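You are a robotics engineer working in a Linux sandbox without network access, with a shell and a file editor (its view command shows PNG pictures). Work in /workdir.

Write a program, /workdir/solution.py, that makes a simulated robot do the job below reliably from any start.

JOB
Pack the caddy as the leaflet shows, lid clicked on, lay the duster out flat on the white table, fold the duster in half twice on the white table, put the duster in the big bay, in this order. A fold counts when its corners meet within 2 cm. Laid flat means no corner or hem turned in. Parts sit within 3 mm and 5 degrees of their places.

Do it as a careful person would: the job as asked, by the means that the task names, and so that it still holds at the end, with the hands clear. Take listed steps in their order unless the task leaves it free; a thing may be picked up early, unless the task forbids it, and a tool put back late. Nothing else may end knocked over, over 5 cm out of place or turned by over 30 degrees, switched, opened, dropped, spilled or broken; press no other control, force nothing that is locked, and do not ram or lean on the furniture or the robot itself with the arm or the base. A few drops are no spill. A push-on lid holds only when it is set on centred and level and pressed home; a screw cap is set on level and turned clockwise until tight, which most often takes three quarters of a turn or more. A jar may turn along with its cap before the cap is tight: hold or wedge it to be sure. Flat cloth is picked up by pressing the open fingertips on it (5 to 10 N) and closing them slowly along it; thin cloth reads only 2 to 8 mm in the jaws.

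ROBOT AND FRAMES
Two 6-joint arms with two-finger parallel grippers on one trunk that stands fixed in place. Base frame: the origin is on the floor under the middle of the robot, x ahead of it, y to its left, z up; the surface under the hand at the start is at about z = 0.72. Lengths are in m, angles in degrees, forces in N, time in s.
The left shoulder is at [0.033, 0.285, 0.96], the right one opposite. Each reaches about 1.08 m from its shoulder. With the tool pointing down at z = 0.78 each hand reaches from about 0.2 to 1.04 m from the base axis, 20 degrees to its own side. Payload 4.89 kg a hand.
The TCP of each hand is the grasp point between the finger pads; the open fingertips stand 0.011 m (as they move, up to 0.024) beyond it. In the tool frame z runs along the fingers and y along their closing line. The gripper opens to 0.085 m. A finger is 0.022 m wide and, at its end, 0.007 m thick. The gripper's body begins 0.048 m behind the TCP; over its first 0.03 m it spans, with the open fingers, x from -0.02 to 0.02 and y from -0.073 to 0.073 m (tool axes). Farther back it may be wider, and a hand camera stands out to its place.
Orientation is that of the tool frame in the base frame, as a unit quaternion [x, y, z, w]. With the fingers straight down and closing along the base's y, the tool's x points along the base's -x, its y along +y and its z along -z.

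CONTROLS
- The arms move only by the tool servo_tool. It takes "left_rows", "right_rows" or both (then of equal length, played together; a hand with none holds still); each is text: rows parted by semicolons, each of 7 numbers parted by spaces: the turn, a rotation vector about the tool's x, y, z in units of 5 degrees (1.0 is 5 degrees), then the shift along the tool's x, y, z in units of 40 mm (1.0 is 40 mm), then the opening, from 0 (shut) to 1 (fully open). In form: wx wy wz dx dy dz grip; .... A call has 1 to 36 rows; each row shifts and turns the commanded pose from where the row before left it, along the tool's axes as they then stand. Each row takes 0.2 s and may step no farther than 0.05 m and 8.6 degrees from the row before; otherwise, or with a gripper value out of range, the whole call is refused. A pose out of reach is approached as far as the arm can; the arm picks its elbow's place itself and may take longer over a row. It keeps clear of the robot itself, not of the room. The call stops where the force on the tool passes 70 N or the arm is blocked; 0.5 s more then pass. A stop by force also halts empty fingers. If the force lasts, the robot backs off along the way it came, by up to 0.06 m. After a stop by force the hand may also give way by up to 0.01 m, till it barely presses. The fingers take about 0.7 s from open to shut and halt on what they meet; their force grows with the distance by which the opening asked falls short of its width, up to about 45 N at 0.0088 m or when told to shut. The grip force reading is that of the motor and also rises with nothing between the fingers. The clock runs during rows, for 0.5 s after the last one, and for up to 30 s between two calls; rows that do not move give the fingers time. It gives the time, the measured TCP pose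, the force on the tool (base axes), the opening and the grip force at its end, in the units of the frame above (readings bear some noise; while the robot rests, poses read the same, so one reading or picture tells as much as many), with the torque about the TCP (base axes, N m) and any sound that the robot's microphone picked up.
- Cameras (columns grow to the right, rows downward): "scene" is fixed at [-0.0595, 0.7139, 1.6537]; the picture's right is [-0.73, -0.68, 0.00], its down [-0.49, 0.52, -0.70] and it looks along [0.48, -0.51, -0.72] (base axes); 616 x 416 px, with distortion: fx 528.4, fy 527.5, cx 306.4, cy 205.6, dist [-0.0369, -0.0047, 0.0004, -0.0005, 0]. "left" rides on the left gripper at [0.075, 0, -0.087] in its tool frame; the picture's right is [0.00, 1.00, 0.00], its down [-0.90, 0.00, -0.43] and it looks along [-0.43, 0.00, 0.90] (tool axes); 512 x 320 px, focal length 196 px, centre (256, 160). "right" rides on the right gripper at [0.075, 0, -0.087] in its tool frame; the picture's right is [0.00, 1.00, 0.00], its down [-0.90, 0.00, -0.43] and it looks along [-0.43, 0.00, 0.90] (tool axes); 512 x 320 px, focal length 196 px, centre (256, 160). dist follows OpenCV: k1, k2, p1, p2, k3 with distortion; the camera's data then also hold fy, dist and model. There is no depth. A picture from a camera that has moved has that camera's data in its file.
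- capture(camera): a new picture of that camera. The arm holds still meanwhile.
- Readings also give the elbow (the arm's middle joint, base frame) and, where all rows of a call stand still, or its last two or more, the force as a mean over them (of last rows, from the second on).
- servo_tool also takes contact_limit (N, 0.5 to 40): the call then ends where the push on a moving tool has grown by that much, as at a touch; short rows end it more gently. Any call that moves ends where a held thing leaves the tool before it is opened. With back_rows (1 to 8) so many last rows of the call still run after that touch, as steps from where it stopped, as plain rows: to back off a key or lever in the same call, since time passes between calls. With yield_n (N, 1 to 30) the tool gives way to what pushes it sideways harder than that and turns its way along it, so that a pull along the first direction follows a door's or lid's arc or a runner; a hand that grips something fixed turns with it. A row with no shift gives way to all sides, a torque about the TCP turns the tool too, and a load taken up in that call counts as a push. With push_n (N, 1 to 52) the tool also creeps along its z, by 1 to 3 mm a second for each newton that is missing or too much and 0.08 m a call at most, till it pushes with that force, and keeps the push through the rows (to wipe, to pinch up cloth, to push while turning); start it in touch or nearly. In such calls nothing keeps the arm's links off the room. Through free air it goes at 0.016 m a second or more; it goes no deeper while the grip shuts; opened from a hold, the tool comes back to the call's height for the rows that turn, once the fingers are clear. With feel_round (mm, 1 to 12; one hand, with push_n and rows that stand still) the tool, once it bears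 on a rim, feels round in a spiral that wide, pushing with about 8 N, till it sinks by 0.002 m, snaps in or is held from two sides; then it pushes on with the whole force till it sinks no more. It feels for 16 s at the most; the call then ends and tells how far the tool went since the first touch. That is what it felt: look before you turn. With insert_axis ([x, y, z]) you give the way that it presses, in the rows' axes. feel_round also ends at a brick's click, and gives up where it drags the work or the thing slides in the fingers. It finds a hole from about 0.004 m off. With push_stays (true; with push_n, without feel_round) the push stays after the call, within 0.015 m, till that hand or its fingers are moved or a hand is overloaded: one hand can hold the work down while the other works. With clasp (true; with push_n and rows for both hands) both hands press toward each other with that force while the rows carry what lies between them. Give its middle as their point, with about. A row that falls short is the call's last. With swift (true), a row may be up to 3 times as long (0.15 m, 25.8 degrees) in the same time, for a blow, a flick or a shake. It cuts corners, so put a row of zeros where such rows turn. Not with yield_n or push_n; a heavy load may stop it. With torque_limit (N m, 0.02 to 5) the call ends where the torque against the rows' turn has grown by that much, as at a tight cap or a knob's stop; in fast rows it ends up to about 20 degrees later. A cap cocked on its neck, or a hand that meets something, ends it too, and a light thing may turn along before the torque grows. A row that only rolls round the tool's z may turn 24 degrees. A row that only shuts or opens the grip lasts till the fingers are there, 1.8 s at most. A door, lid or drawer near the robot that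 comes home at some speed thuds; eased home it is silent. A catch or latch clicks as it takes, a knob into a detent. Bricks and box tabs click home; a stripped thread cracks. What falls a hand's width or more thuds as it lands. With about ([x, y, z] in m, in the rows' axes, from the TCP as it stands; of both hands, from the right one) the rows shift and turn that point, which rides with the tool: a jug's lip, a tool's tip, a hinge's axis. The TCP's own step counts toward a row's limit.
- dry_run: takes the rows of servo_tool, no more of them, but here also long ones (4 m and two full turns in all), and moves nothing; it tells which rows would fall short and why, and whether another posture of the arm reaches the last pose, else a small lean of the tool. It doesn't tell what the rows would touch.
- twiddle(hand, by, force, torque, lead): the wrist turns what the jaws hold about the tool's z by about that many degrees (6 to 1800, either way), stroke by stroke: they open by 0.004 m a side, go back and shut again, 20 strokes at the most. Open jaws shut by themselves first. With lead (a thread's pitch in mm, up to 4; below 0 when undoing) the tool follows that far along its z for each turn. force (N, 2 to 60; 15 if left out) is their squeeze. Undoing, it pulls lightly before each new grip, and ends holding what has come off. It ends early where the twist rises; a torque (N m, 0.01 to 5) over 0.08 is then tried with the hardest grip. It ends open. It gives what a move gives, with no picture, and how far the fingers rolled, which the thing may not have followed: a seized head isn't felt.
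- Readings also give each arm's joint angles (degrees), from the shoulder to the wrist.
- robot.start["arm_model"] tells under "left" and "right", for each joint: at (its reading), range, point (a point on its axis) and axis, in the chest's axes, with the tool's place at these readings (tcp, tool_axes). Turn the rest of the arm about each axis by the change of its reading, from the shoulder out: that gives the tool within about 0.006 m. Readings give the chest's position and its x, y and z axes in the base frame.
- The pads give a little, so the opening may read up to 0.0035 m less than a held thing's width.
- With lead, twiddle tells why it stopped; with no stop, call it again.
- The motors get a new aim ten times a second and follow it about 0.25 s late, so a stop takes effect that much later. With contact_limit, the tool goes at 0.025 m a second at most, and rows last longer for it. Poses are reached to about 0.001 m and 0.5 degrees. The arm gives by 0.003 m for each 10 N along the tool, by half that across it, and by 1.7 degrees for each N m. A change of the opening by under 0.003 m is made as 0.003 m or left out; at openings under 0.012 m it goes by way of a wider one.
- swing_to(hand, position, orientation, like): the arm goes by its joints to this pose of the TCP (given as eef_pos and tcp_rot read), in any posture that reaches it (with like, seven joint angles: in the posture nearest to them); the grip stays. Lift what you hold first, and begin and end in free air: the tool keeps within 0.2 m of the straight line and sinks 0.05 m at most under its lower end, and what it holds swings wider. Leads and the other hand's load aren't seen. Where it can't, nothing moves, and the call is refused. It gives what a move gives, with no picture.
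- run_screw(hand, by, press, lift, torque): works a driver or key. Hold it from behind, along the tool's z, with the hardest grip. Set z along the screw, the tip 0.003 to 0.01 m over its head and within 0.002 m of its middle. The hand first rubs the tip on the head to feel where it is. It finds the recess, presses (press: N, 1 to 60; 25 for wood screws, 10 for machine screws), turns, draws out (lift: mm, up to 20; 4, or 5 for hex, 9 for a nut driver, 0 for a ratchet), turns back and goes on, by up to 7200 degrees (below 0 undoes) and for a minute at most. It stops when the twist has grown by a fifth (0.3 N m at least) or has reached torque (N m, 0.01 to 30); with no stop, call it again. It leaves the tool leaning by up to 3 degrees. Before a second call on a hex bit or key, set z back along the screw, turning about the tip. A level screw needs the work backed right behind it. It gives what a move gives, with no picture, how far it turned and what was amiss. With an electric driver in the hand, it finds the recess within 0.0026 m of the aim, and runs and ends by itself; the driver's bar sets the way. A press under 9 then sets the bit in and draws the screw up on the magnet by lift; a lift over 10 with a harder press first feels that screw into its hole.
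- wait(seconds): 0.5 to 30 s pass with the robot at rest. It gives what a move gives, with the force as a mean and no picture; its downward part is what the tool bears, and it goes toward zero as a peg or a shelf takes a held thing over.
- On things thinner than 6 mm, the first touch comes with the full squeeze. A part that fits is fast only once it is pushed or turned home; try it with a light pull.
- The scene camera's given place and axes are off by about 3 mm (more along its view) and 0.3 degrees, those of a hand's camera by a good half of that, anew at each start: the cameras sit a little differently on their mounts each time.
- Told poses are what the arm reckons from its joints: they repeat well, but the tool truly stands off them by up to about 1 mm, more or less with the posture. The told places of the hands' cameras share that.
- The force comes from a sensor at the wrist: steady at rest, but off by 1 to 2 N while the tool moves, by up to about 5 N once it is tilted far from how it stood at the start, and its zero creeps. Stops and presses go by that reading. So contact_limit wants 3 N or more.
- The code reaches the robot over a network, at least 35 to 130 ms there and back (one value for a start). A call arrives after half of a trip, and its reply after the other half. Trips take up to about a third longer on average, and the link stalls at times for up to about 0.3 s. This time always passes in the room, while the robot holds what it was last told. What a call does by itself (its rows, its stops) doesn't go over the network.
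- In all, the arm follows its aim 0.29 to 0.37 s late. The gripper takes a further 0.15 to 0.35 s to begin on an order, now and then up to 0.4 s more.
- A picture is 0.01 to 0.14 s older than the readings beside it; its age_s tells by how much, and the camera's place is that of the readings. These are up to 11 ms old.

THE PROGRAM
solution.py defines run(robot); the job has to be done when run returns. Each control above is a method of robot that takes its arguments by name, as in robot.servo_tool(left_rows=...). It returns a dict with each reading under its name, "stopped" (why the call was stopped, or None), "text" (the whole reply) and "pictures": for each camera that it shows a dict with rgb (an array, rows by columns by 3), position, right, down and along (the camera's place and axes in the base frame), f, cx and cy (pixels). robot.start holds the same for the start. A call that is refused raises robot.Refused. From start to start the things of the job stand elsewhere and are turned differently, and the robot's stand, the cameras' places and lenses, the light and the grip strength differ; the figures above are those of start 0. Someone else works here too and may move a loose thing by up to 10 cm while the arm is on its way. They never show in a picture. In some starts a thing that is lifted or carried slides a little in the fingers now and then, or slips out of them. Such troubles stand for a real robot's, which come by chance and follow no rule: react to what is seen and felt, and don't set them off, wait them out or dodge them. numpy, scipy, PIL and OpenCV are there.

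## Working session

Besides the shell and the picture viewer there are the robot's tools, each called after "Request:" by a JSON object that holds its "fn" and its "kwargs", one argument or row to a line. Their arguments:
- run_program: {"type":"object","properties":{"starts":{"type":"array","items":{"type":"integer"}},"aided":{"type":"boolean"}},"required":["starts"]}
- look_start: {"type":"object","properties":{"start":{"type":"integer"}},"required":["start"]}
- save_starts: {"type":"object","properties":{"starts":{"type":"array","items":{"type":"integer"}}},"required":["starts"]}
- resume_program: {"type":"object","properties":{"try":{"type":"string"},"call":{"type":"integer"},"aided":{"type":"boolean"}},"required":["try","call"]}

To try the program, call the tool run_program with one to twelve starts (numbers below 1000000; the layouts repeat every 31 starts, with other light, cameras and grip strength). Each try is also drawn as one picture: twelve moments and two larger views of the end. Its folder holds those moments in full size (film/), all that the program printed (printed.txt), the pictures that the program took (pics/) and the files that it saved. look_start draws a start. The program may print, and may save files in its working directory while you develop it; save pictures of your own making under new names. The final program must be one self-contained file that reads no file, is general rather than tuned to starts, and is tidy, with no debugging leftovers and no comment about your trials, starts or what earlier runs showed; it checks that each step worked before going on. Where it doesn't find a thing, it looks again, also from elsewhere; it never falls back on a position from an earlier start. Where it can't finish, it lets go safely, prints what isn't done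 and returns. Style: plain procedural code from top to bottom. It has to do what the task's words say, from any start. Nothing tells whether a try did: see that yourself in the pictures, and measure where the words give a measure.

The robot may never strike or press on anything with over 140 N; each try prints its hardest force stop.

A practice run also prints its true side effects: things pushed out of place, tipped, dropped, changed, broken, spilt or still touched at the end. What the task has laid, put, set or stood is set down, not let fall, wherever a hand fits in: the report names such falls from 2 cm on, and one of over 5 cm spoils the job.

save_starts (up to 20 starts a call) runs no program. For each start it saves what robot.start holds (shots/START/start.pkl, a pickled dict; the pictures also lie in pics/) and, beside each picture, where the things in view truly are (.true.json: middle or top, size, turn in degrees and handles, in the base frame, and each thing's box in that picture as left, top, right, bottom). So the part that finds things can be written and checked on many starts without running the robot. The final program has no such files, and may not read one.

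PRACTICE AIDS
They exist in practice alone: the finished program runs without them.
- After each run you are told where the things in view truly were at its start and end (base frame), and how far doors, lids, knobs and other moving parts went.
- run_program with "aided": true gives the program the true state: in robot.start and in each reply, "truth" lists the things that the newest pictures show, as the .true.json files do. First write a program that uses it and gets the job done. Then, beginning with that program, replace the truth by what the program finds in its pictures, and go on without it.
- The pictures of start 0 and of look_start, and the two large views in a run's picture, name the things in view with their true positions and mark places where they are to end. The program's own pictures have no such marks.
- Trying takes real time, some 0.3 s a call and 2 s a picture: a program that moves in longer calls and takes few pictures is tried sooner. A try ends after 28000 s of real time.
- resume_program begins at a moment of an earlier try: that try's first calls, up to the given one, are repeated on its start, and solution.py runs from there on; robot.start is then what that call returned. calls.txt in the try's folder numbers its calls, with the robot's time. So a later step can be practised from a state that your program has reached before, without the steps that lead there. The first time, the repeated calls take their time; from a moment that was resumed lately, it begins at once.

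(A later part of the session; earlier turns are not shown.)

```bash
cd /workdir; cut -c1-260 runs/069_start319/log.txt | tail -60; cat dev/x21.py; cat dev/lab.py
```

```text
#54 391.4 overhead<look_at_duster   L27[0.4505 0.4507 1.0796|0.1 0.1 0.2] F[-0.2, 0.3, -0.6] w0.0851 R27[0.5936 -0.1343 0.9127|90.2 -0.5 6.8] F[0.5, -0.4, -0.4] w0.0851
#55 capture 12 right overhead<look_at_duster<measure_sheet [[0.673, -0.213, 0.727], [0.671, -0.224, 0.721], [0.673, -0.223, 0.721], [0.672, -0.211, 0.73]] 0.27 0.736
SHEET2 0.2428 [0.1592, 0.1624, 0.1654, 0.1656] [0.0011, 0.0018, 0.002, 0.0003] h [4.0, -1.0, 5.0, 7.0] true [1.0, 1.0, 10.0, 10.0] [[162.0, -8.0], [3.0, -4.0], [-10.0, -153.0], [155.0, -160.0]]
MEET turned [2, 4, 12, 13, 15, 16] z[7, 1, 1, 10] 0.27 0.736
#56 dry every row is in reach
LAY 12 0.0 cost 0.0141 way [0.0, 1.0] spin 2.5419 [0.5966, -0.1147, 0.752, -2.5419, 0.0, 0.0]
#57 396.0 take_hold<put_in_bay   L18[0.5917 -0.1167 0.8030|-3.0 -0.5 -0.2] F[-0.6, 0.7, -0.1] w0.0703 R18[0.4483 -0.5693 1.0800|-0.1 0.5 -0.1] F[0.4, 0.1, 0.1] w0.0851
   K [[673, -213, 727], [671, -224, 721], [673, -223, 721], [672, -211, 730]]
#58 397.8 press_evenly<take_hold   L5[0.5980 -0.0788 0.7463|-2.3 0.2 -2.8] F[-0.7, 1.1, -0.3] w0.0703 T[-0.14, -0.09, 0.0]
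   K [[673, -213, 727], [671, -224, 721], [673, -223, 721], [672, -211, 730]]
#59 399.7 press_evenly<take_hold<put_in_bay {'push_n': 12, 'push_stays': True}  L6[0.5983 -0.0792 0.7367|-2.5 -0.2 -1.9] F[-3.9, 2.9, 11.1] w0.0720 T[0.23, -0.04, 0.11]
   K [[673, -213, 727], [671, -224, 721], [673, -223, 721], [672, -211, 730]]
SHARE left 0.072 0.0036 0.8858 [-3.2, 1.8, 11.4]
#60 401.0 press_evenly<take_hold<put_in_bay {'push_n': 12, 'push_stays': True}  L3[0.5983 -0.0794 0.7366|-2.4 -0.0 -1.7] F[-4.5, 2.3, 11.8] w0.0720 T[0.12, -0.04, 0.05]
   K [[673, -213, 727], [671, -224, 721], [673, -223, 721], [673, -211, 730]]
SHARE left 0.072 0.0027 0.7584 [-3.8, 1.2, 12.1]
#61 402.3 press_evenly<take_hold<put_in_bay {'push_n': 12, 'push_stays': True}  L3[0.5984 -0.0803 0.7364|-2.6 -0.1 -1.4] F[-3.9, 2.6, 11.7] w0.0720 T[-0.07, 0.02, 0.06]
   K [[673, -213, 727], [671, -224, 721], [673, -223, 721], [673, -211, 730]]
SHARE left 0.072 0.0021 0.5509 [-3.2, 1.5, 12.0]
#62 403.6 press_evenly<take_hold<put_in_bay {'push_n': 12, 'push_stays': True}  L3[0.5984 -0.0803 0.7364|-2.6 -0.1 -1.4] F[-4.2, 2.6, 11.9] w0.0720 T[-0.06, -0.03, 0.06]
   K [[673, -213, 727], [671, -224, 721], [673, -223, 721], [673, -211, 730]]
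SHARE left 0.072 0.0018 0.563 [-3.5, 1.5, 12.2]
#63 404.9 press_evenly<take_hold<put_in_bay {'push_n': 12, 'push_stays': True}  L3[0.5988 -0.0807 0.7362|-2.5 -0.3 -1.0] F[-3.8, 2.7, 12.0] w0.0725 T[-0.24, -0.07, 0.01]
   K [[673, -213, 727], [672, -224, 721], [673, -223, 721], [673, -211, 730]]
SHARE left 0.0725 0.0014 0.3772 [-3.1, 1.6, 12.3]
#64 410.3 in_turns<pinch<take_hold<put_in_bay {'push_n': 12, 'push_stays': True}  L18[0.5980 -0.1099 0.7449|-2.6 -0.4 -7.9] F[-0.2, 6.0, 11.5] w0.0101 T[0.02, 0.09, -0.01]
   K [[674, -222, 727], [672, -233, 721], [674, -232, 721], [667, -218, 730]]
#65 412.2 pinch<take_hold<put_in_bay   L2[0.5966 -0.1145 0.7468|-2.6 -0.3 -0.2] F[-0.8, 1.4, -0.4] w0.0039 T[-0.17, -0.1, 0.0]
   K [[668, -232, 728], [666, -243, 721], [668, -241, 721], [650, -223, 729]]
#66 413.1 set_jaws<pinch<take_hold<put_in_bay   L1[0.5966 -0.1145 0.7468|-2.6 -0.3 -0.2] F[-0.7, 1.2, 0.0] w0.0039 T[-0.13, -0.09, -0.01]
   K [[668, -232, 728], [666, -243, 721], [668, -241, 721], [650, -223, 729]]
PINCH left 0.07 0.0014 [0.0, 0.0] 0.0039
#67 capture 13 left pinch<take_hold<put_in_bay [[0.668, -0.232, 0.728], [0.666, -0.243, 0.721], [0.668, -0.241, 0.721], [0.65, -0.223, 0.729]] 0.22 0.755
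HALVES pinch (-125 -75 1) (-123 -77 1) (-114 -77 8) (-106 -58 9)
#68 419.5 carry_through<put_in_bay   L28[0.5936 0.2939 0.7594|0.0 0.2 0.5] F[-0.6, 0.6, -0.8] w0.0039
   K [[675, 179, 734], [675, 163, 734], [676, 160, 734], [647, 187, 736]]
#69 capture 14 left put_in_bay [[0.675, 0.179, 0.734], [0.675, 0.163, 0.734], [0.676, 0.16, 0.734], [0.647, 0.187, 0.736]] 0.23 0.768
HALVES land (-131 -81 14) (-134 -82 14) (-115 -81 14) (-107 -53 16)
#70 capture 15 left let_go<put_in_bay [[0.675, 0.179, 0.734], [0.675, 0.163, 0.734], [0.676, 0.16, 0.734], [0.647, 0.187, 0.736]] 0.23 0.768
Traceback (most recent call last):
  File "solution.py", line 2344, in run
    _run(Logged(robot))
    ~~~~^^^^^^^^^^^^^^^
  File "solution.py", line 2285, in run
    put_in_bay(robot, sheet); say('bay')
    ~~~~~~~~~~^^^^^^^^^^^^^^
  File "solution.py", line 2186, in put_in_bay
    let_go(robot, dict(lay, stroke=0.078))
    ~~~~~~^^^^^^^^^^^^^^^^^^^^^^^^^^^^^^^^
  File "solution.py", line 1664, in let_go
    play(robot, {hand: sweep(hand, p, places[hand], 0.0, 0.04, 0.008) for hand, p in ends.items()})
                       ~~~~~^^^^^^^^^^^^^^^^^^^^^^^^^^^^^^^^^^^^^^^^^
  File "solution.py", line 1408, in sweep
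    off = where(hand) - jaws_over(p, grip, first) - np.append(np.zeros(4), grip["out"] * tilt)
                        ~~~~~~~~~^^^^^^^^^^^^^^^^
  File "solution.py", line 1401, in jaws_over
    middle = grip["at"] + grip["out"] * (gap + grip.get("both", 0.0) * (grip["gap"] - gap)) / 2
                                                                        ~~~~^^^^^^^
KeyError: 'gap'

def run(robot):
    V = pop()
    lab_begin(robot, [0.558, 0.26, 0.0], [0.7, 0.102, 0.0], [0.575, -0.1855]); now['edge'] = 0.357; now['spine'] = toward(0); now['say'] = True
    now['duster'] = np.array([0.6, -0.155]); say('start')
    sheet = pickle.load(open('/workdir/dev/sheet319.pkl', 'rb'))
    sheet = fold_again(robot, sheet); say('fold2')
    put_in_bay(robot, sheet); say('bay')
    look_in_bay(robot)
import os
LIMIT = 1e9; SKEW_OK = 0.009; BRUSH = 0.57; CURL_SIDE = 1; FOLD_GAP = 0.049; PLEAT_STEP = 0.00015; PLEAT_SHARE = 0.55; PLEAT_LATER = 0.7; PLEAT_GAIN = 20; FOLD_GAPS = (0.06, 0.07); FOLD_INSET = 0.022; TWO_HANDS = 1; ACROSS = 0.0; FOLD_PUSH = 12; FOLD_RUN = 0.22; BAY_OVERHANG = 0.01; BAY_SHARE = 0.5; BAY_PUSH = 12; ROUNDS = 11; STROKE_PUSH = 8; STROKE_BACK = 0.034; STROKE_STEP = -0.002; FOLD_SHORT = (-0.013, -0.005); BAY_BITE = 0.06; FOLD_OUT = 0.0; SECOND_INSET = 0.06; SAME_EDGE = 1; PREPRESS = 1; BAY_INSET = 0; PINCH_PUSH = 12; SHARE = 0.35
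def K():
    return np.array(TRUTH['duster']['own_corners'])
def meet(tag, say=True):
    k = K()
    text = '%s %s z%s %s %s' % (tag, sorted(round(length(k[i] - k[j]) * 1000) for i in range(4) for j in range(i)), np.round(k[:, 2] * 1000 - 720).astype(int).tolist(), TRUTH['duster']['lies_open'], TRUTH['duster']['top_z'])
    log('MEET', text)
    if say: print(text)
def lab_begin(robot, caddy, holder, spot):
    begin(robot)
    now['opening'] = {h: FULL_OPEN for h in HANDS}
    for h in HANDS: now['yaw'][h] = where(h)[3]
    now['spot'] = now['duster'] = np.array(spot); now['heap'] = None; now['held'] = []; now['open sides'] = []
    now['packed'] = list(PARTS); note_caddy(np.array(caddy)); now['feet'] = {n: PARTS[n]['rest'] for n in PARTS}; now['places']['holder'] = np.array(holder)
    grid = make_grid(np.array(caddy[:2]) + [-0.195, -0.86], np.array(caddy[:2]) + [0.41, -0.2], 0.005); now['clear'] = (grid, np.ones(grid['shape'], bool))
def pop():
    lines = open('/workdir/dev/queue.txt').read().strip().split('\n')
    open('/workdir/dev/queue.txt', 'w').write('\n'.join(lines[1:]) + '\n')
    print(lines[0]); log('PARAMS', lines[0])
    V = eval('dict(%s)' % lines[0]); globals().update({k: v for k, v in V.items() if k.isupper()})
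    return V
def log_fold(lay, layers):
    k = K(); out = []
    for t, o in list(zip(lay['targets'], lay['targets'][::-1]))[:3 - layers]:
        q = k[np.argsort(np.linalg.norm(k[:, :2] - t, axis=1))[:2 * layers]]; q = q[np.argsort(q[:, 2])]
        side = unit(t - o); d = q[layers:] - q[:layers].mean(0)
        out += [[round(1000 * x) for x in (e[:2] @ lay['way'], e[:2] @ side, e[2])] for e in d]
    log('FOLDERR', layers, out)
def log_sheet(sheet):
    log("SHEET", sheet["area"] / DUSTER_SIDE ** 2, sheet["sides"], sheet["corner gaps"], sheet["hem gaps"], true_skew(sheet), np.round(K()[:, 2] * 1000 - 720))
def no_packing(robot):
    find_parts(robot, ("holder", "cork", "tin", "lid"), find_caddy(robot))
    for n in ('brush', 'stick'): now['places'].pop(n)
def log_measure(sheet, heights):
    k = K(); k = k[[np.argmin(np.linalg.norm(k[:, :2] - c, axis=1)) for c in sheet['corners']]]
    log("SHEET2", sheet["area"] / DUSTER_SIDE ** 2, sheet["sides"], sheet["corner gaps"], 'h', np.round(heights * 1000), 'true', np.round(k[:, 2] * 1000 - 720), np.round((k[:, :2] - sheet['corners']) * 1000))
def log_halves(tag, lay, layers):
    k = K(); hand = next(iter(lay['grips'])); c = np.mean([tips(h) for h in lay['grips']], 0)
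    out = spun(lay['grips'][hand]['out'], where(hand)[3] - lay['poses'][hand][3])
    if tag in ("land", "end"): out = lay["way"]
    if tag == 'pinch': now['k order'] = np.lexsort(((k[:, :2] - c[:2]) @ out, (k[:, :2] - c[:2]) @ leftward(out) * (layers == 1) > 0))
    q = k[now['k order']]
    text = '%s %s' % (tag, ' '.join('(%d %d %d)' % (round((x - c)[:2] @ out * 1000), round((x - c)[:2] @ leftward(out) * 1000), round(x[2] * 1000 - 720)) for x in q))
    log('HALVES', text)
    if now.get('say'): print('  ', text, [width(h) for h in lay['grips']])
COMB_WORTH = 3.0; FOLD_GAPS = ((0.07, 0.072), (0.07, 0.082, 0.066))
RNG = np.random.default_rng(1)
def uncurl_variant(sheet, i, tip, out):
    kind = int(RNG.integers(3)); inside = (0.012, 0.021, 0.016)[kind]
    if kind == 2:
        c = sheet['corners']; hems = sorted([unit(c[i] - c[i - 1]), unit(c[i] - c[i - 3])], key=lambda h: -abs(h[0]))
        out, tip = hems[0], tip - hems[1] * 0.016
    now['uncurl'] = (kind, K(), sheet['middle'])
    return tip, out, inside
def log_uncurl(tip):
    kind, k0, mid = now['uncurl']; i = int(np.argmin(np.linalg.norm(k0[:, :2] - tip, axis=1))); k = K(); o = unit(k0[i, :2] - mid)
    log('UNCURL', kind, i, 'z', round(k0[i, 2] * 1000 - 720), round(k[i, 2] * 1000 - 720), 'out', round((k - k0)[i, :2] @ o * 1000), 'aside', round((k - k0)[i, :2] @ leftward(o) * 1000), 'aim', round((tip - k0[i, :2]) @ o * 1000), 'top', TRUTH['duster']['top_z'])
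FOLD_PUSH = (12, 12); CREASE = True; FOLD_LOW = 0.016; HUNG = False; BAY_FURTHER = 0.012; ROUNDS = 30
FOLD_GAPS = ((0.07, 0.072), (0.07, 0.0701, 0.078, 0.066))
def spread(n):
    k = K(); d = sorted(length(k[i] - k[j]) for i in range(4) for j in range(i))
    return d[1] if n == 1 else d[-1]
TOGETHER = False; STRIDE = 0.004; BOTH = 0.0; OPEN_INSET = 0.022; OFFSET = 0.0
SCOOP_LEAN = 30.0; SCOOP_INSET = 0.05; OVERHANG = 0.016; LAND_SHORT = 0.008; FOLD_GAPS = ((0.049, 0.05), (0.07, 0.066)); CREASE = False
def say(tag):
    k = K(); o = now.setdefault('order', np.lexsort((k[:, 2], k[:, 1] > k[:, 1].mean())))
    print('%-6s' % tag, ' '.join('(%d %d %d)' % tuple(np.round(q * 1000 - [0, 0, 720])) for q in k[o]), 'top', TRUTH['duster']['top_z'], 'spread', round(spread(2) * 1000), now['clock'])
```

```bash
cd /workdir; cat src/a_motion.py src/b_pictures.py src/e_duster_look.py
```

```text
"""Pack the polishing caddy, then lay out the duster, fold it twice and put it in the big bay."""
import math

import cv2
import numpy as np
from scipy import ndimage
from scipy.optimize import least_squares
from scipy.spatial.transform import Rotation

HANDS = ("left", "right")
SIDE = {"left": 1.0, "right": -1.0}
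TABLE_Z = 0.72
FULL_OPEN = 0.085
CAMERA_ON_TOOL = np.array([0.075, 0.0, -0.087])

# What the program knows: the newest readings, what each hand was last told, and what it has seen.
now = {}


class Trouble(Exception):
    """A step that could not be done."""


# ---------------------------------------------------------------- geometry
# A pose is [x, y, z, yaw, lean x, lean y]: the TCP, the turn about the fingers' axis (0: closing
# along the base's y), and the degrees by which the fingers point ahead and to the left of down.

def unit(v):
    v = np.asarray(v, float)
    return v / max(np.linalg.norm(v), 1e-12)


def length(v):
    return float(np.linalg.norm(v))


def heading(v):
    return math.degrees(math.atan2(v[1], v[0]))


def toward(degrees):
    return np.array([math.cos(math.radians(degrees)), math.sin(math.radians(degrees))])


def leftward(v):
    return np.array([-v[1], v[0]])


def wrap(angle, period=360.0):
    return (angle + period / 2) % period - period / 2


def turn(vector_in_degrees):
    return Rotation.from_rotvec(vector_in_degrees, degrees=True).as_matrix()


def pose(xy, z, yaw=0.0, lean=(0.0, 0.0)):
    return np.array([xy[0], xy[1], z, yaw, lean[0], lean[1]], float)


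def raised(p, by):
    return p + [0, 0, by, 0, 0, 0]


def at_height(p, z):
    return raised(p, z - p[2])


def shifted(p, by):
    return p + [by[0], by[1], 0, 0, 0, 0]


def spun(v, degrees):
    v, (c, s) = np.asarray(v, float), toward(degrees)
    return np.stack([c * v[..., 0] - s * v[..., 1], s * v[..., 0] + c * v[..., 1]], -1)


def axes(p):
    return turn([p[5], -p[4], 0]) @ turn([0, 0, p[3]]) @ np.diag([-1.0, 1.0, -1.0])


def pose_from_axes(position, frame, near_yaw):
    z = frame[:, 2]
    lean = unit(z[:2]) * math.degrees(math.atan2(length(z[:2]), -z[2]))
    upright = turn([lean[1], -lean[0], 0]).T @ frame
    return pose(position, position[2], near_yaw + wrap(heading(-upright[:, 0]) - near_yaw), lean)


def tip_length(width):
    """How far the fingertips stand beyond the TCP at an opening; they swing on an arc."""
    return math.sqrt(0.057 ** 2 - (width / 2 - 0.006) ** 2) - 0.0327


def tips_pose(xy, z, yaw, lean, gap):
    """The pose that puts the lowest edge of the fingertips at height z over xy."""
    p = pose(xy, z, yaw, lean)
    frame = axes(p)
    p[:3] -= frame[:, 2] * tip_length(gap)
    return raised(p, 0.011 * abs(frame[2, 0]) + (gap / 2 + 0.007) * abs(frame[2, 1]))


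def arm_stretch(hand, p):
    """For a pose: how far the wrist is from the shoulder, and the angle of the last joint."""
    frame = axes(p)
    wrist = p[:3] - 0.242 * frame[:, 2] - now["shoulder"][hand]
    offset = math.degrees(math.asin(min(1.0, 0.134 / length(wrist[:2]))))
    ahead = toward(heading(wrist) + SIDE[hand] * offset)
    across = np.append(leftward(ahead), 0.0)
    link = unit(np.cross(frame[:, 2], across))
    inner = wrist - 0.1 * link
    roll = math.degrees(math.atan2(-link @ frame[:, 1], -link @ frame[:, 0]))
    rough = p[3] - heading(ahead)
    return math.hypot(inner[:2] @ ahead, inner[2]), rough + wrap(roll - rough)


def reachable(hand, p):
    stretch, roll = arm_stretch(hand, p)
    return 0.165 < stretch < 0.805 and abs(roll) < 168


def outward(hand, p):
    return unit(p[:2] - now["shoulder"][hand][:2])


def leaned_to_reach(hand, p):
    """The pose, with the fingers pointing away from the shoulder or toward it as far as is needed to reach it."""
    way = outward(hand, p) * (1 if arm_stretch(hand, p)[0] > 0.5 else -1)
    for extra in range(0, 46, 3):
        leaned = np.concatenate([p[:4], p[4:] + extra * way])
        if 0.16 < arm_stretch(hand, leaned)[0] < 0.8:
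            break
    return leaned


def level_poses(hand, xy, z, yaw, gap, lean=(0.0, 0.0), stroke=(0.0, 0.0), most=35):
    """The poses that have both fingertips level over xy and stay in reach through a stroke, the most upright first."""
    for extra in sorted(range(-most, most + 1, 5), key=abs):
        p = tips_pose(xy, z, yaw, np.array(lean) + toward(yaw) * extra, gap)
        if reachable(hand, p) and reachable(hand, shifted(p, stroke)):
            yield p


def level_pose(*arguments):
    return next(level_poses(*arguments), None)


def rest_pose(hand):
    return pose([0.45, 0.45 if hand == "left" else -0.57], 1.08)


# ---------------------------------------------------------------- moving

def note(reply):
    now.update({key: value for key, value in reply.items() if key != "pictures"})
    now["clicks"] += sum(sound in line for line in reply.get("text", "").splitlines() if line.startswith("heard")
                         for sound in ("snap", "click"))
    return reply


def where(hand):
    frame = Rotation.from_quat(now[hand + "_tcp_rot"]).as_matrix()
    return pose_from_axes(np.array(now[hand + "_eef_pos"]), frame, now["yaw"][hand])


def tips(hand):
    p = where(hand)
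    return p[:3] + axes(p)[:, 2] * tip_length(width(hand))


def width(hand):
    return now[hand + "_grip_width"]


def force(hand):
    return np.array(now[hand + "_force"])


def row_text(a, b, opening):
    frame = axes(a)
    spin = Rotation.from_matrix(frame.T @ axes(b)).as_rotvec(degrees=True) / 5
    shift = frame.T @ (b[:3] - a[:3]) / 0.04
    return " ".join("%.5f" % v for v in (*spin, *shift, min(1.0, max(0.0, opening / FULL_OPEN))))


def play(robot, paths, **options):
    """Play, for each hand, a list of (pose, opening), one a row. Gives why it stopped, or None."""
    count = len(next(iter(paths.values())))
    last = {hand: where(hand) for hand in paths}
    for first in range(0, count, 36):
        rows = {}
        for hand, path in paths.items():
            texts = []
            for p, opening in path[first:first + 36]:
                texts.append(row_text(last[hand], p, opening))
                last[hand], now["opening"][hand] = p, opening
            rows[hand + "_rows"] = ";".join(texts)
        reply = note(robot.servo_tool(**rows, **options))
        for hand in paths:
            now["yaw"][hand] = (now["yaw"][hand] + last[hand][3]) / 2
            now["yaw"][hand] = where(hand)[3]
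        if reply["stopped"]:
            return reply["stopped"]
    return None


def move(robot, routes, speed=0.22, rest=0, opening=None, **options):
    """Move the hands together through their lists of poses, with a soft start and end."""
    routes = {hand: np.vstack([where(hand), route]) for hand, route in routes.items()}
    cost = np.zeros(len(next(iter(routes.values()))) - 1)
    for route in routes.values():
        legs = np.diff(route, axis=0)
        turning = np.abs(legs[:, 3]) + np.linalg.norm(legs[:, 4:], axis=1)
        cost = np.maximum(cost, np.maximum(np.linalg.norm(legs[:, :3], axis=1) / (0.2 * speed), turning / 8.3))
    marks = np.concatenate([[0.0], np.cumsum(cost + 1e-6)])
    strides = np.ones(max(1, math.ceil(marks[-1])))
    if marks[-1] > 2:
        strides = np.concatenate([[0.5], strides[1:], [0.5]])
    times = np.cumsum(np.concatenate([strides, np.zeros(rest)])) / strides.sum() * marks[-1]
    paths = {}
    for hand, route in routes.items():
        gap = now["opening"][hand] if opening is None else opening
        paths[hand] = [(p, gap) for p in np.stack([np.interp(times, marks, c) for c in route.T], 1)]
    return play(robot, paths, **options)


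def miss(hand, p):
    """How far the hand is from a pose, with 1 degree counted as 1 mm."""
    error = where(hand) - p
    return max(length(error[:3]), length(error[3:]) / 1000)


def go(robot, routes, within=0.008, **options):
    """Move through free air and make sure that the hands got there."""
    stopped = move(robot, routes, **options)
    if stopped and "left the tool" in stopped and min(now["opening"][hand] for hand in routes) > 0.004:
        stopped = move(robot, routes, **options)
    ends = {hand: np.atleast_2d(route)[-1] for hand, route in routes.items()}
    if not stopped and any(miss(hand, end) > within - 0.002 for hand, end in ends.items()):
        stopped = move(robot, ends, **{**options, "rest": 1})
    if stopped or any(miss(hand, end) > within for hand, end in ends.items()):
        raise Trouble("the arm did not get where it was sent" + (" (%s)" % stopped if stopped else ""))


def set_jaws(robot, hands, opening, rows=1, **options):
    paths = {}
    for hand in hands:
        gaps = np.linspace(min(width(hand), FULL_OPEN), opening, rows + 1)[1:]
        paths[hand] = [(where(hand), gap) for gap in gaps]
    return play(robot, paths, **options)


def begin(robot):
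    now.clear()
    now.update({"clicks": 0, "places": {}, "feet": {}, "in holder": {"brush", "stick"}, "packed": [], "jaws off": 0.0, "felt": 0.0,
                "spine": np.zeros(2), "last way": np.zeros(2), "chance": np.random.default_rng(0)})
    note(robot.start)
    now["mount"] = {hand: np.zeros(6) for hand in HANDS}
    now["yaw"] = {hand: 0.0 for hand in HANDS}
    now["opening"] = {hand: FULL_OPEN for hand in HANDS}
    chest = np.array(robot.start["chest position"])
    now["shoulder"] = {hand: chest + [0.06, 0.42 * SIDE[hand], 0.0] for hand in HANDS}


# ---------------------------------------------------------------- pictures

def snap(robot, hand):
    """A picture from a hand's camera, with the hand's pose and a mask of what its gripper leaves free."""
    view = dict(robot.capture(camera=hand)["pictures"][hand])
    view["hand"], view["pose"], view["width"] = hand, where(hand), width(hand)
    view = remounted(view, now["mount"][hand])
    view["free"] = gripper_free(view)
    view["colour"] = balanced(view)
    return view


def remounted(view, error):
    """The view from a camera that sits off by this shift (m) and turn (degrees) in its own axes."""
    frame = np.stack([view["right"], view["down"], view["along"]], 1).astype(float)
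    right, down, along = (frame @ turn(error[3:])).T
    return dict(view, position=view["position"] + frame @ error[:3], right=right, down=down, along=along)


def gripper_free(view):
    """Where in a hand's picture the gripper itself is not."""
    rows, columns = view["rgb"].shape[:2]
    half = view["width"] / 2
    reach = tip_length(view["width"])
    hidden = np.zeros((rows, columns), np.uint8)
    frame, tcp = axes(view["pose"]), view["pose"][:3]
    pad = [(x, y, z) for x in (-0.014, 0.014) for y in (half - 0.002, half + 0.011) for z in (reach + 0.003, -0.02)]
    link = [(x, y, z) for x in (-0.016, 0.018) for y, z in ((half - 0.003, reach - 0.03), (half + 0.022, reach - 0.026),
                                                           (0.075, -0.06), (0.012, -0.055))]
    body = [(x, y, z) for x in (-0.03, 0.022) for y in (0.0, 0.045) for z in (-0.046, -0.06)]
    for part in (pad, link, body):
        for side in (-1, 1):
            points = project(view, tcp + (np.array(part) * [1, side, 1]) @ frame.T)
            cv2.fillConvexPoly(hidden, cv2.convexHull(np.round(points).astype(np.int32)), 1)
    return hidden == 0


def balanced(view):
    """The picture's colours, scaled so that the white table reads about (1, 1, 1)."""
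    rgb = view["rgb"].astype(np.float32)
    pixels = rgb[view["free"]][::7]
    red, green, blue = pixels.T
    total = red + green + blue + 1
    pale = (np.abs((red - blue) / total - 0.04) < 0.085) & (np.abs((2 * green - red - blue) / total) < 0.05) & (blue > 70)
    if pale.mean() > 0.1:
        now["white", view["hand"]] = np.median(pixels[pale], axis=0)
    return rgb / now.get(("white", view["hand"]), np.float32([195, 183, 170]))


def project(view, points):
    """The pixels (column, row) at which points of the base frame show."""
    d = np.asarray(points, float) - view["position"]
    depth = np.maximum(d @ view["along"], 1e-3)
    return np.stack([view["f"] * (d @ view["right"]) / depth + view["cx"] - 0.5,
                     view["f"] * (d @ view["down"]) / depth + view["cy"] - 0.5], -1)


def on_level(view, pixels, z):
    """The points at height z that show at these pixels."""
    pixels = np.asarray(pixels, float)
    rays = (view["along"] + (pixels[..., :1] + 0.5 - view["cx"]) / view["f"] * view["right"]
            + (pixels[..., 1:] + 0.5 - view["cy"]) / view["f"] * view["down"])
    return view["position"] + rays * (z - view["position"][2]) / np.minimum(rays[..., 2:], -1e-3)


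def make_grid(low, high, cell):
    """A map of the table: rows run along x and columns along y."""
    shape = np.ceil((np.array(high[:2]) - low[:2]) / cell).astype(int)
    return {"low": np.array(low[:2], float), "cell": cell, "shape": tuple(shape)}


def grid_places(grid, cells=None):
    cells = np.moveaxis(np.indices(grid["shape"]), 0, -1) if cells is None else np.asarray(cells, float)
    return grid["low"] + cells * grid["cell"]


def grid_sample(grid, values, places, outside=0.0):
    cells = (np.asarray(places, float)[..., :2] - grid["low"]) / grid["cell"]
    return ndimage.map_coordinates(values.astype(np.float32), np.moveaxis(np.atleast_2d(cells), -1, 0),
                                   order=1, cval=outside)


def with_height(places, z):
    places = np.asarray(places, float)[..., :2]
    return np.concatenate([places, np.full(places.shape[:-1] + (1,), z)], -1)


def from_above(view, grid, z):
    """A picture redrawn on a map at height z, and the cells that it really shows."""
    pixels = project(view, with_height(grid_places(grid), z)).astype(np.float32)
    colour = cv2.remap(view["colour"], pixels[..., 0], pixels[..., 1], cv2.INTER_LINEAR)
    seen = cv2.remap(view["free"].astype(np.float32), pixels[..., 0], pixels[..., 1], cv2.INTER_LINEAR) > 0.999
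    return colour, seen


def viewpoint(hand, target, height, yaw=0.0, slant=0.0):
    """A pose from which the camera, this high over the target, has it in the picture's clear upper part."""
    ahead = toward(yaw)
    for back in np.arange(0.0, 0.5, 0.03):
        away = unit(np.array(target[:2]) - now["shoulder"][hand][:2])
        camera = np.append(target[:2] - ahead * height * math.tan(math.radians(slant)) - away * back, TABLE_Z + height)
        sight = np.array(target[:2]) - camera[:2]
        p = pose(camera, 0.0, yaw, unit(sight) * math.degrees(math.atan2(length(sight), height)) - 10 * ahead)
        p[:3] = camera - axes(p) @ CAMERA_ON_TOOL
        if arm_stretch(hand, p)[0] < 0.8:
            break
    return p


# ---------------------------------------------------------------- seeing the duster

DUSTER_SIDE = 0.33
CLOTH_Z = TABLE_Z + 0.002


def yellowness(colour):
    """About 0 on the table and 1 on the duster."""
    red, green, blue = np.moveaxis(colour, -1, 0)
    depth = (green - blue) / (green + blue + 0.05)
    hue = (red - green) / np.maximum(red - blue, 0.02)
    return np.clip(depth / 0.6, 0, 1) * np.clip((0.5 - hue) / 0.1, 0, 1)


def duster_outline(views, middle, half=0.36, z=CLOTH_Z, enough=0.4):
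    """The duster's outline on the table as points 1 mm apart, anticlockwise; None if it does not show."""
    grid = make_grid(middle - half, middle + half, 0.001)
    least, seen = np.ones(grid["shape"], np.float32), np.zeros(grid["shape"], bool)
    for view in views:
        colour, shown = from_above(view, grid, z)
        least = np.where(shown, np.minimum(least, yellowness(colour)), least)
        seen |= shown
    mask = (cv2.GaussianBlur(least * seen, (0, 0), 1.0) > enough).astype(np.uint8)
    contours = cv2.findContours(mask, cv2.RETR_EXTERNAL, cv2.CHAIN_APPROX_NONE)[0]
    if not contours or max(map(cv2.contourArea, contours)) < 14000 * half:
        return None
    contour = max(contours, key=cv2.contourArea)
    points = ndimage.gaussian_filter1d(grid_places(grid, contour[:, 0, ::-1]), 1.5, axis=0, mode="wrap")
    points = points if signed_area(points) > 0 else points[::-1]
    closed = np.vstack([points, points[:1]])
    run = np.concatenate([[0], np.cumsum(np.linalg.norm(np.diff(closed, axis=0), axis=1))])
    return np.stack([np.interp(np.arange(0, run[-1], 0.001), run, c) for c in closed.T], 1)


def signed_area(points):
    following = np.roll(points, -1, axis=0)
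    return 0.5 * float(np.sum(points[:, 0] * following[:, 1] - points[:, 1] * following[:, 0]))


def fit_line(points):
    """A line's middle, its direction from the first point to the last, and the worst misfit."""
    middle = points.mean(0)
    direction = np.linalg.svd(points - middle, full_matrices=False)[2][0]
    direction = direction * np.sign(direction @ (points[-1] - points[0]))
    return middle, direction, float(np.abs((points - middle) @ leftward(direction)).max())


def crossing(a, along_a, b, along_b):
    return a + along_a * ((b - a) @ leftward(along_b)) / (along_a @ leftward(along_b))


def outline_corners(outline):
    """The outline's points that jut out, each with its angle, its bluntness and its two hems."""
    count = len(outline)
    before, after = np.roll(outline, 16, axis=0) - outline, np.roll(outline, -16, axis=0) - outline
    angles = np.degrees(np.arctan2(after[:, 0] * before[:, 1] - after[:, 1] * before[:, 0], (after * before).sum(1))) % 360
    corners = []
    for i in np.flatnonzero((angles == ndimage.minimum_filter1d(angles, 25, mode="wrap")) & (angles < 150)):
        sides = [outline[(i + way * np.arange(min(320, count // 2))) % count] for way in (1, -1)]
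        lines = [fit_line(side[4:28]) for side in sides]
        angle = (heading(lines[1][1]) - heading(lines[0][1])) % 360
        if not 15 < angle < 160:
            continue
        tip = crossing(*lines[0][:2], *lines[1][:2])
        hems = [next((n for n in range(20, len(side), 5) if fit_line(side[4:n])[2] > 0.0025), len(side)) / 1000 for side in sides]
        corners.append({"index": i, "point": outline[i], "tip": tip, "angle": angle, "out": -unit(lines[0][1] + lines[1][1]),
                        "blunt": float(np.linalg.norm(outline - tip, axis=1).min()), "crooked": max(lines[0][2], lines[1][2]),
                        "hems": hems, "ways": [lines[0][1], lines[1][1]]})
    return corners


def fit_sheet(outline):
    """The four-sided figure that the outline follows, and how far the cloth falls short of it."""
    box = cv2.boxPoints(cv2.minAreaRect(outline.astype(np.float32))).astype(float)
    corners = box if signed_area(box) > 0 else box[::-1]
    for band in (0.03, 0.012, 0.006):
        lines = []
        for a, b in zip(corners, np.roll(corners, -1, axis=0)):
            along, across = (outline - a) @ unit(b - a) / length(b - a), (outline - a) @ leftward(unit(b - a))
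            near = (along > 0.1) & (along < 0.9) & (np.abs(across) < band)
            lines.append(fit_line(outline[near][np.argsort(along[near])])[:2] if near.sum() > 30 else (a, unit(b - a)))
        fitted = np.array([crossing(*lines[i - 1], *lines[i]) for i in range(4)])
        if np.abs(fitted - corners).max() < 0.04:
            corners = fitted
    following = np.roll(corners, -1, axis=0)
    hems = [a + np.linspace(0.15, 0.85, 30)[:, None] * (b - a) for a, b in zip(corners, following)]
    return {"corners": corners, "middle": corners.mean(0), "sides": np.linalg.norm(following - corners, axis=1),
            "area": signed_area(outline), "outline": outline,
            "tips": np.array([outline[np.argmax(outline @ out)] + 0.003 * out for out in map(unit, corners - corners.mean(0))]),
            "corner gaps": np.array([np.linalg.norm(outline - c, axis=1).min() for c in corners]),
            "hem gaps": np.array([np.linalg.norm(outline[:, None] - hem, axis=2).min(0).max() for hem in hems])}
```

```bash
cd /workdir; sed -n 1,330p src/f_duster.py
```

```text
# ---------------------------------------------------------------- pinching cloth
# A grip tells where the inner finger pins the cloth ("at"), which way the outer one stands ("out"), how far
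# from it ("gap") and how much lower ("step"). The outer finger then ploughs the edge up against the inner one.

BITE = 0.045
INSET = 0.022
CORNER_INSET = 0.012
LAYER = 0.0009
PLEAT_TURNS = [(1.0, 0.8, 0.55, 0.32, 0.2), (1.0, 0.68, 0.43, 0.2)]
CREASE_TURNS = [(1.0, 0.75, 0.3, 0.65, 1.03), (1.0, 0.55, 0.3, 1.03)]


def edge_grip(edge, out, layers, overhang=0.012, bite=BITE):
    """A grip on an edge. With an overhang below zero both fingers stand on the cloth and take its top layer only."""
    gap = min(0.08, bite + max(overhang, 0.006))
    return {"at": edge + out * (overhang - gap), "out": out, "gap": gap, "step": LAYER * layers * (overhang > 0)}


def pleat_grip(middle, out, gap):
    """A grip with both fingers on the cloth, wide enough to raise a pleat of all its layers with the ridge at a place."""
    return {"at": middle - out * gap / 2, "out": out, "gap": gap, "step": PLEAT_STEP, "pleat": True}


def jaws_over(p, grip, gap):
    """A hand turned as at p and open by gap over a grip."""
    tilt = np.clip(math.degrees(grip["step"] / (gap + 0.007)), -6, 8)
    middle = grip["at"] + grip["out"] * (gap + grip.get("both", 0.0) * (grip["gap"] - gap)) / 2
    return tips_pose(middle, grip.get("floor", TABLE_Z) + 0.008, p[3], p[4:] - grip["out"] * tilt, gap)


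def sweep(hand, p, grip, first, last, stride, tilt=0.0):
    """The rows that change the opening while the inner finger stands still. The jaws lag the arm by a row."""
    gaps = np.linspace(first, last, round(abs(last - first) / stride) + 1)
    off = where(hand) - jaws_over(p, grip, first) - np.append(np.zeros(4), grip["out"] * tilt)
    return [(jaws_over(p, grip, lagging) + off, gap) for lagging, gap in zip(gaps, [*gaps[1:], last])]


def outer_share(hand, grip):
    """How much of a hand's push on the cloth its outer finger bears."""
    push, torque = np.array([force(hand), now[hand + "_torque"]]) - now["unloaded", hand]
    torque -= np.cross(tips(hand) - where(hand)[:3], push)
    share = 0.5 - torque[:2] @ leftward(grip["out"]) / max(push[2], 4.0) / (width(hand) + 0.007)
    log("SHARE", hand, width(hand), grip["step"], share, push)  # dev
    return share


def press_evenly(robot, hand, p, grip):
    """Set the open fingertips down and tilt the hand till both bear. Gives the grip with the step that was felt."""
    gap, start = grip["gap"], jaws_over(p, grip, grip["gap"])
    go(robot, {hand: [raised(start, 0.03), start]}, opening=gap, speed=0.15, rest=1)
    now["unloaded", hand] = np.array([force(hand), now[hand + "_torque"]])
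    path = [(start, gap)] * 6
    for _ in range(7):
        play(robot, {hand: path}, push_n=grip.get("push", PINCH_PUSH), push_stays=True)
        lacking = (PLEAT_SHARE if "pleat" in grip else SHARE) - outer_share(hand, grip)
        if abs(lacking) < 0.13:
            break
        tilted = dict(grip, step=grip["step"] + float(np.clip(lacking * 0.0016, -0.001, 0.001)))
        path = [(where(hand) + jaws_over(p, tilted, gap) - jaws_over(p, grip, gap), gap)] * 3
        grip = grip if "pleat" in grip else tilted
    return grip


def in_turns(robot, poses, grips, marks):
    """Take the jaws of the hands that press on the cloth through these shares of their gaps, by turns, so that it is not skewed.

    In a pleat the moving finger must bear the more, or it slides over the cloth and the ridge comes to lie off its place."""
    if TOGETHER and len(grips) == 2:
        for first, last in zip(marks[0], marks[0][1:]):
            play(robot, {hand: sweep(hand, poses[hand], grip, first * grip["gap"], last * grip["gap"], STRIDE) for hand, grip in grips.items()})
            log("SHARES", [round(outer_share(hand, grip), 2) for hand, grip in grips.items()])  # dev
        return
    for turn_ in range(max(map(len, marks)) - 1):
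        for (hand, grip), shares in zip(grips.items(), marks):
            if turn_ + 1 < len(shares):
                first, last = np.minimum(FULL_OPEN, grip["gap"] * np.array(shares[turn_:turn_ + 2]))
                tilt = np.clip((PLEAT_LATER - outer_share(hand, grip)) * first * PLEAT_GAIN, -0.3, 0.5) if turn_ else 0.0
                play(robot, {hand: sweep(hand, poses[hand], grip, first, last, 0.004, tilt)}, push_n=grip.get("push", PINCH_PUSH), push_stays=True)


def pinch(robot, poses, grips):
    """Shut the jaws of the hands that press on the cloth; on a pleat the last of the way with the push taken off."""
    if all(grip.get("crease") for grip in grips.values()):
        in_turns(robot, poses, grips, CREASE_TURNS)
    in_turns(robot, poses, grips, PLEAT_TURNS if len(grips) == 2 else [(1.0, 0.0)])
    move(robot, {hand: tips_pose(tips(hand), max(TABLE_Z + 0.008, tips(hand)[2] + 0.003), p[3], p[4:], 0.0)
                 for hand, p in poses.items() if hand in grips}, rest=1)
    set_jaws(robot, grips, 0.0)
    for hand, grip in grips.items(): log("PINCH", hand, grip["gap"], grip["step"], poses[hand][4:], width(hand)); snap(robot, hand)  # dev
    if min(width(hand) for hand in grips) < 0.0008:
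        raise Trouble("the pinch did not take")


def undo_pleat(robot, lay):
    """Press a pleat that both hands have just raised on the table again, and open the jaws along the cloth."""
    for hand, grip in lay["grips"].items():
        play(robot, {hand: [(where(hand), 0.0)] * 6}, push_n=grip["push"], push_stays=True)
    in_turns(robot, lay["poses"], lay["grips"], [(0.0, 0.25, 0.6, 0.85, 1.04), (0.0, 0.42, 0.75, 1.04)])
    go(robot, {hand: leaned_to_reach(hand, raised(where(hand), 0.06)) for hand in HANDS}, 0.03)


def stroke_flat(robot, hand, p, stroke):
    """Set one fingertip down to pin the cloth, and open the jaws so that the other strokes it outward."""
    start = raised(jaws_over(p, stroke, 0.013), 0.001)
    go(robot, {hand: [leaned_to_reach(hand, at_height(start, where(hand)[2])), raised(start, 0.025), start]}, opening=0.013, speed=0.15, rest=1)
    play(robot, {hand: [(start, 0.013)] * 5}, push_n=STROKE_PUSH, push_stays=True)
    play(robot, {hand: sweep(hand, p, stroke, 0.013, stroke["gap"], 0.005)}, push_n=STROKE_PUSH)
    go(robot, {hand: leaned_to_reach(hand, raised(where(hand), 0.05))}, 0.03)
    snap(robot, hand)  # dev


def stroke_over(place, out, gap=0.084):
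    """A stroke whose moving finger sets out just behind a place."""
    return {"at": place - out * STROKE_BACK, "out": out, "gap": gap, "step": STROKE_STEP}


def uncurl(robot, hand, p, grip):
    """Raise a low pleat behind a tip that curls up, and draw it out again: that bends the crease back."""
    grip = press_evenly(robot, hand, p, grip)
    in_turns(robot, {hand: p}, {hand: grip}, [(1.0, 0.5, 1.15)])
    go(robot, {hand: leaned_to_reach(hand, raised(where(hand), 0.05))}, 0.03)
    snap(robot, hand)  # dev


def with_either_hand(robot, work, grip):
    """Do work at a grip with the hand that can best do it, the other out of its way. Tells whether one could."""
    options = []
    for hand in HANDS:
        for yaw in wrap(heading(grip["out"]) - 90, 180) + np.array([-180, 0, 180]):
            p = level_pose(hand, grip["at"], TABLE_Z + 0.008, yaw, 0.0, (0.0, 0.0), grip["out"] * 0.05)
            if p is not None and hands_clear({hand: jaws_over(p, grip, grip["gap"])}, grip["gap"]):
                options.append((abs(yaw) / 180 + length(p[4:]) / 20 + length(p[:3] - where(hand)[:3]), hand, p))
    for _, hand, p in sorted(options, key=lambda option: option[0]):
        stations = approach({hand: p})
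        if arms_can(robot, stations + [{hand: p}]):
            go(robot, routes_of(stations), 0.02)
            work(robot, hand, p, grip)
            return True
    return False


# ---------------------------------------------------------------- laying cloth
# A lay takes one grip a hand and carries the cloth along a route till the grips' middle is at a goal.
# Each station of the route gives the share of the way and of the spin, a distance back from there and a height.
# The cloth trails under the outer fingers, so that the pinched edge falls forward when it is let go.

def hanging_route(hang, run):
    top = hang + 0.025
    return [(0.0, 0.0, 0.8 * top), (0.34, 0.34 * run, top), (0.67, 0.67 * run, top), (1.0, run, top), (1.0, 0.65 * run, 0.75 * top)]


def combing_route(hang, goal, low):
    """Down beside the table's near edge and up over it, which combs out whatever is turned under."""
    run = goal[0] - now["edge"] + 0.045
    return hanging_route(hang, run)[:4] + [(1.0, run, low), (1.0, run - 0.09, low), (1.0, 0.05, min(low, 0.035))]


def stroke_way(lay, hand):
    out = spun(lay["grips"][hand]["out"], lay["spin"])
    return out * math.copysign(1.0, out @ lay["way"])


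def lay_poses(lay, share=1.0, back=0.0, height=0.008):
    """The hands' poses at a station; near the floor their fingertips are level, and a pose out of reach is None."""
    middle, poses = lay["middle"] + (lay["goal"] - lay["middle"]) * share - lay["way"] * back, {}
    for hand, offset in lay["offsets"].items():
        offset = spun(offset, lay["spin"] * share)
        spot, lean = (middle + offset, lay["floor"] + height, lay["poses"][hand][3] + lay["spin"] * share), -unit(offset) * lay["apart"]
        if height < 0.02:
            poses[hand] = level_pose(hand, *spot, 0.0, lean, stroke_way(lay, hand) * 0.025)
        else:
            p = tips_pose(*spot, leaned_to_reach(hand, tips_pose(*spot, lean, 0.0))[4:], 0.0)
            poses[hand] = p if reachable(hand, p) else None
    return poses


def stations_of(lay):
    """The poses at all the stations of a lay, or None if any is out of reach."""
    stations = [lay_poses(lay, *station) for station in lay["route"] + [(1.0, 0.014, 0.016), (1.0, 0.0, 0.008)]]
    return stations if all(p is not None for station in stations for p in station.values()) else None


def span_of(lay):
    return 2 * max(map(length, lay["offsets"].values()))


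def with_span(lay, span):
    return dict(lay, offsets={hand: unit(offset) * span / 2 for hand, offset in lay["offsets"].items()})


def slackened(lay, by):
    """The lay with the hands a little nearer to each other, if they can reach that."""
    slack = with_span(lay, max(0.0, span_of(lay) - by))
    return slack if stations_of(slack) else lay


def on_clear_table(places):
    return grid_sample(*now["clear"], places).min() > 0.5


def hands_clear(poses, gap, beside=()):
    """Whether hands at these poses are clear of the things on the table and of each other."""
    balls = [gripper_balls(p, gap) for p in poses.values()]
    if len(balls) == 2:
        (left, left_radii), (right, right_radii) = balls
        if (np.linalg.norm(left[:, None] - right, axis=2) - left_radii[:, None] - right_radii).min() < 0.012:
            return False
    return all(clearance(*hand, beside) > 0.006 for hand in balls)


def plan_lay(grips, spin, way, goal, route, **details):
    """Plan a lay that turns the cloth by spin and ends going along way. Gives None where the arms cannot do it."""
    middle = np.mean([grip["at"] for grip in grips.values()], axis=0)
    offsets = {hand: grip["at"] - middle for hand, grip in grips.items()}
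    lay = {"grips": grips, "middle": middle, "offsets": offsets, "spin": wrap(spin), "way": way, "goal": goal, "route": route,
           "floor": TABLE_Z, "into": (), "apart": 0.0, "stroke": 0.084, "poses": {}, "cost": 0.0, **details}
    if len(grips) == 2:
        line = wrap(heading(offsets["left"]) - 90)
        if abs(line) > 110 or abs(line + lay["spin"]) > 110:
            return None
        lay["apart"], lay["cost"] = float(np.interp(span_of(lay), [0.07, 0.14, 0.22], [17, 8, 0])), abs(line) / 90
    for hand, grip in grips.items():
        options = []
        for yaw in wrap(heading(grip["out"]) - 90, 180) + np.array([-180, 0, 180]):
            start = level_pose(hand, grip["at"], TABLE_Z + 0.008, yaw, 0.0, -unit(offsets[hand]) * lay["apart"], grip["out"] * grip["gap"] * 0.6)
            end = None if start is None else lay_poses(dict(lay, poses={hand: start}, offsets={hand: offsets[hand]}))[hand]
            if end is not None and toward(yaw) @ offsets[hand] <= max(0.0, span_of(lay) - 0.1):
                options.append((max(abs(yaw), abs(end[3])) / 180 + (length(start[4:]) + length(end[4:])) / 25, start))
        if not options or not ("floor" in grip or on_clear_table([grip["at"], grip["at"] + grip["out"] * (grip["gap"] + 0.006)])):
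            return None
        cost, lay["poses"][hand] = min(options, key=lambda option: option[0])
        lay["cost"] += cost
    stations = stations_of(lay)
    opened = {hand: jaws_over(p, grips[hand], grips[hand]["gap"]) for hand, p in lay["poses"].items()}
    if stations and hands_clear(opened, BITE + 0.02, lay["into"]) and all(hands_clear(station, 0.03, lay["into"]) for station in stations):
        return lay
    return None


def routes_of(stations):
    return {hand: [station[hand] for station in stations] for hand in stations[0]}


def approach(poses):
    """The stations that bring the hands over these poses; an idle hand goes to rest."""
    return [{hand: leaned_to_reach(hand, at_height(where(hand), max(0.92, where(hand)[2]))) for hand in HANDS},
            {hand: leaned_to_reach(hand, at_height(poses[hand], 0.92)) if hand in poses else rest_pose(hand) for hand in HANDS},
            {hand: raised(poses[hand], 0.05) if hand in poses else rest_pose(hand) for hand in HANDS}]


def arms_can(robot, stations):
    """Ask the robot whether its arms get through these stations."""
    rows = {}
    for hand in HANDS:
        route = [station.get(hand, rest_pose(hand)) for station in stations]
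        route = [where(hand)] + [p for a, b in zip(route, route[1:]) for p in (a, (a + b) / 2)] + route[-1:]
        rows[hand + "_rows"] = ";".join(row_text(a, b, 0.04) for a, b in zip(route, route[1:]))
    try:
        return "fall short" not in robot.dry_run(**rows)["text"]
    except robot.Refused:
        return False


def take_hold(robot, lays):
    """Pinch the cloth for the cheapest of these lays that the arms can do, and give that lay."""
    lays = sorted((lay for lay in lays if lay), key=lambda lay: lay["cost"])
    lay = next((lay for lay in lays[:14] if arms_can(robot, approach(lay["poses"]) + [lay["poses"]] + stations_of(lay))), None)
    if lay is None:
        raise Trouble("the duster is out of reach")
    log_lay(lay)  # dev
    now["opening"].update({hand: grip["gap"] for hand, grip in lay["grips"].items()})
    go(robot, routes_of(approach(lay["poses"])), 0.02)
    together = all("pleat" in grip for grip in lay["grips"].values())
    for hands in [list(lay["grips"])] if together else [[hand] for hand in lay["grips"]]:
        pinch(robot, lay["poses"], {hand: press_evenly(robot, hand, lay["poses"][hand], lay["grips"][hand]) for hand in hands})
    return lay


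def carry_through(robot, stations, speed=0.15, within=0.04):
    go(robot, routes_of(stations), within, speed=speed, rest=2)
    if min(width(hand) for hand in stations[0]) < 0.0005:
        raise Trouble("the duster slipped")


def let_go(robot, lay):
    """Open the jaws forward, lift them off, and stroke each pinched edge flat."""
    ends = {hand: where(hand) for hand in lay["grips"]}
    places = {hand: {"at": tips(hand)[:2], "out": stroke_way(lay, hand), "step": 0.0} for hand in ends}
    for hand in ends: snap(robot, hand)  # dev
    play(robot, {hand: sweep(hand, p, places[hand], 0.0, 0.04, 0.008) for hand, p in ends.items()})
    go(robot, {hand: leaned_to_reach(hand, raised(where(hand), 0.05)) for hand in ends}, 0.03)
    for hand in ends: snap(robot, hand)  # dev
    for hand, place in places.items():
        if 0 < span_of(lay) < 0.25:
            go(robot, {other: leaned_to_reach(other, shifted(raised(p, 0.06), unit((p - ends[hand])[:2]) * 0.1)) for other, p in ends.items()}, 0.03)
        stroke_flat(robot, hand, ends[hand], dict(stroke_over(place["at"], place["out"], lay["stroke"]), floor=lay["floor"]))


def tip_over(robot, lay):
    """Open the jaws forward and lay the pleat that stands in them down with the rear fingers."""
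    ends = {hand: where(hand) for hand in lay["grips"]}
    places = {hand: {"at": tips(hand)[:2], "out": stroke_way(lay, hand), "step": 0.0} for hand in ends}
    for hand in ends: snap(robot, hand)  # dev
    play(robot, {hand: sweep(hand, p, places[hand], 0.0, 0.04, 0.008) for hand, p in ends.items()})
    arc = [(0.0, 0.014), (0.011, 0.013), (0.02, 0.006), (0.024, -0.003)]
    go(robot, {hand: [raised(shifted(where(hand), places[hand]["out"] * ahead), up) for ahead, up in arc] for hand in ends}, 0.02, speed=0.04, rest=1)
    go(robot, {hand: leaned_to_reach(hand, raised(where(hand), 0.06)) for hand in ends}, 0.03)
    for hand in ends: snap(robot, hand)  # dev


def drop_everything(robot):
    """Put down whatever cloth is held, and lift the hands."""
    holding = [hand for hand in HANDS if 0.0005 < width(hand) and now["opening"][hand] < 0.001]
    if any(tips(hand)[2] > TABLE_Z + 0.04 for hand in holding):
        way = now["spot"] + [0.12, 0.0] - np.mean([tips(hand)[:2] for hand in holding], axis=0)
        routes = {hand: [where(hand), leaned_to_reach(hand, shifted(where(hand), way))] if hand in holding else
                  [leaned_to_reach(hand, at_height(where(hand), max(0.92, where(hand)[2]))), rest_pose(hand)] for hand in HANDS}
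        move(robot, routes, speed=0.15)
        move(robot, {hand: where(hand) + [-0.22, 0, min(0.0, TABLE_Z + 0.018 - tips(hand)[2]), 0, 0, 0] for hand in holding}, speed=0.15)
        now["duster"] = now["spot"]
    set_jaws(robot, HANDS, 0.06, 2)
    move(robot, {hand: leaned_to_reach(hand, at_height(where(hand), max(0.86, where(hand)[2]))) for hand in HANDS})


# ---------------------------------------------------------------- laying the duster out

def overhead(robot, spot, height=0.5, yaw=0.0, slant=0.0, hand="right"):
    routes = {other: viewpoint(hand, spot, height, yaw, slant) if other == hand else rest_pose(other) for other in HANDS}
```

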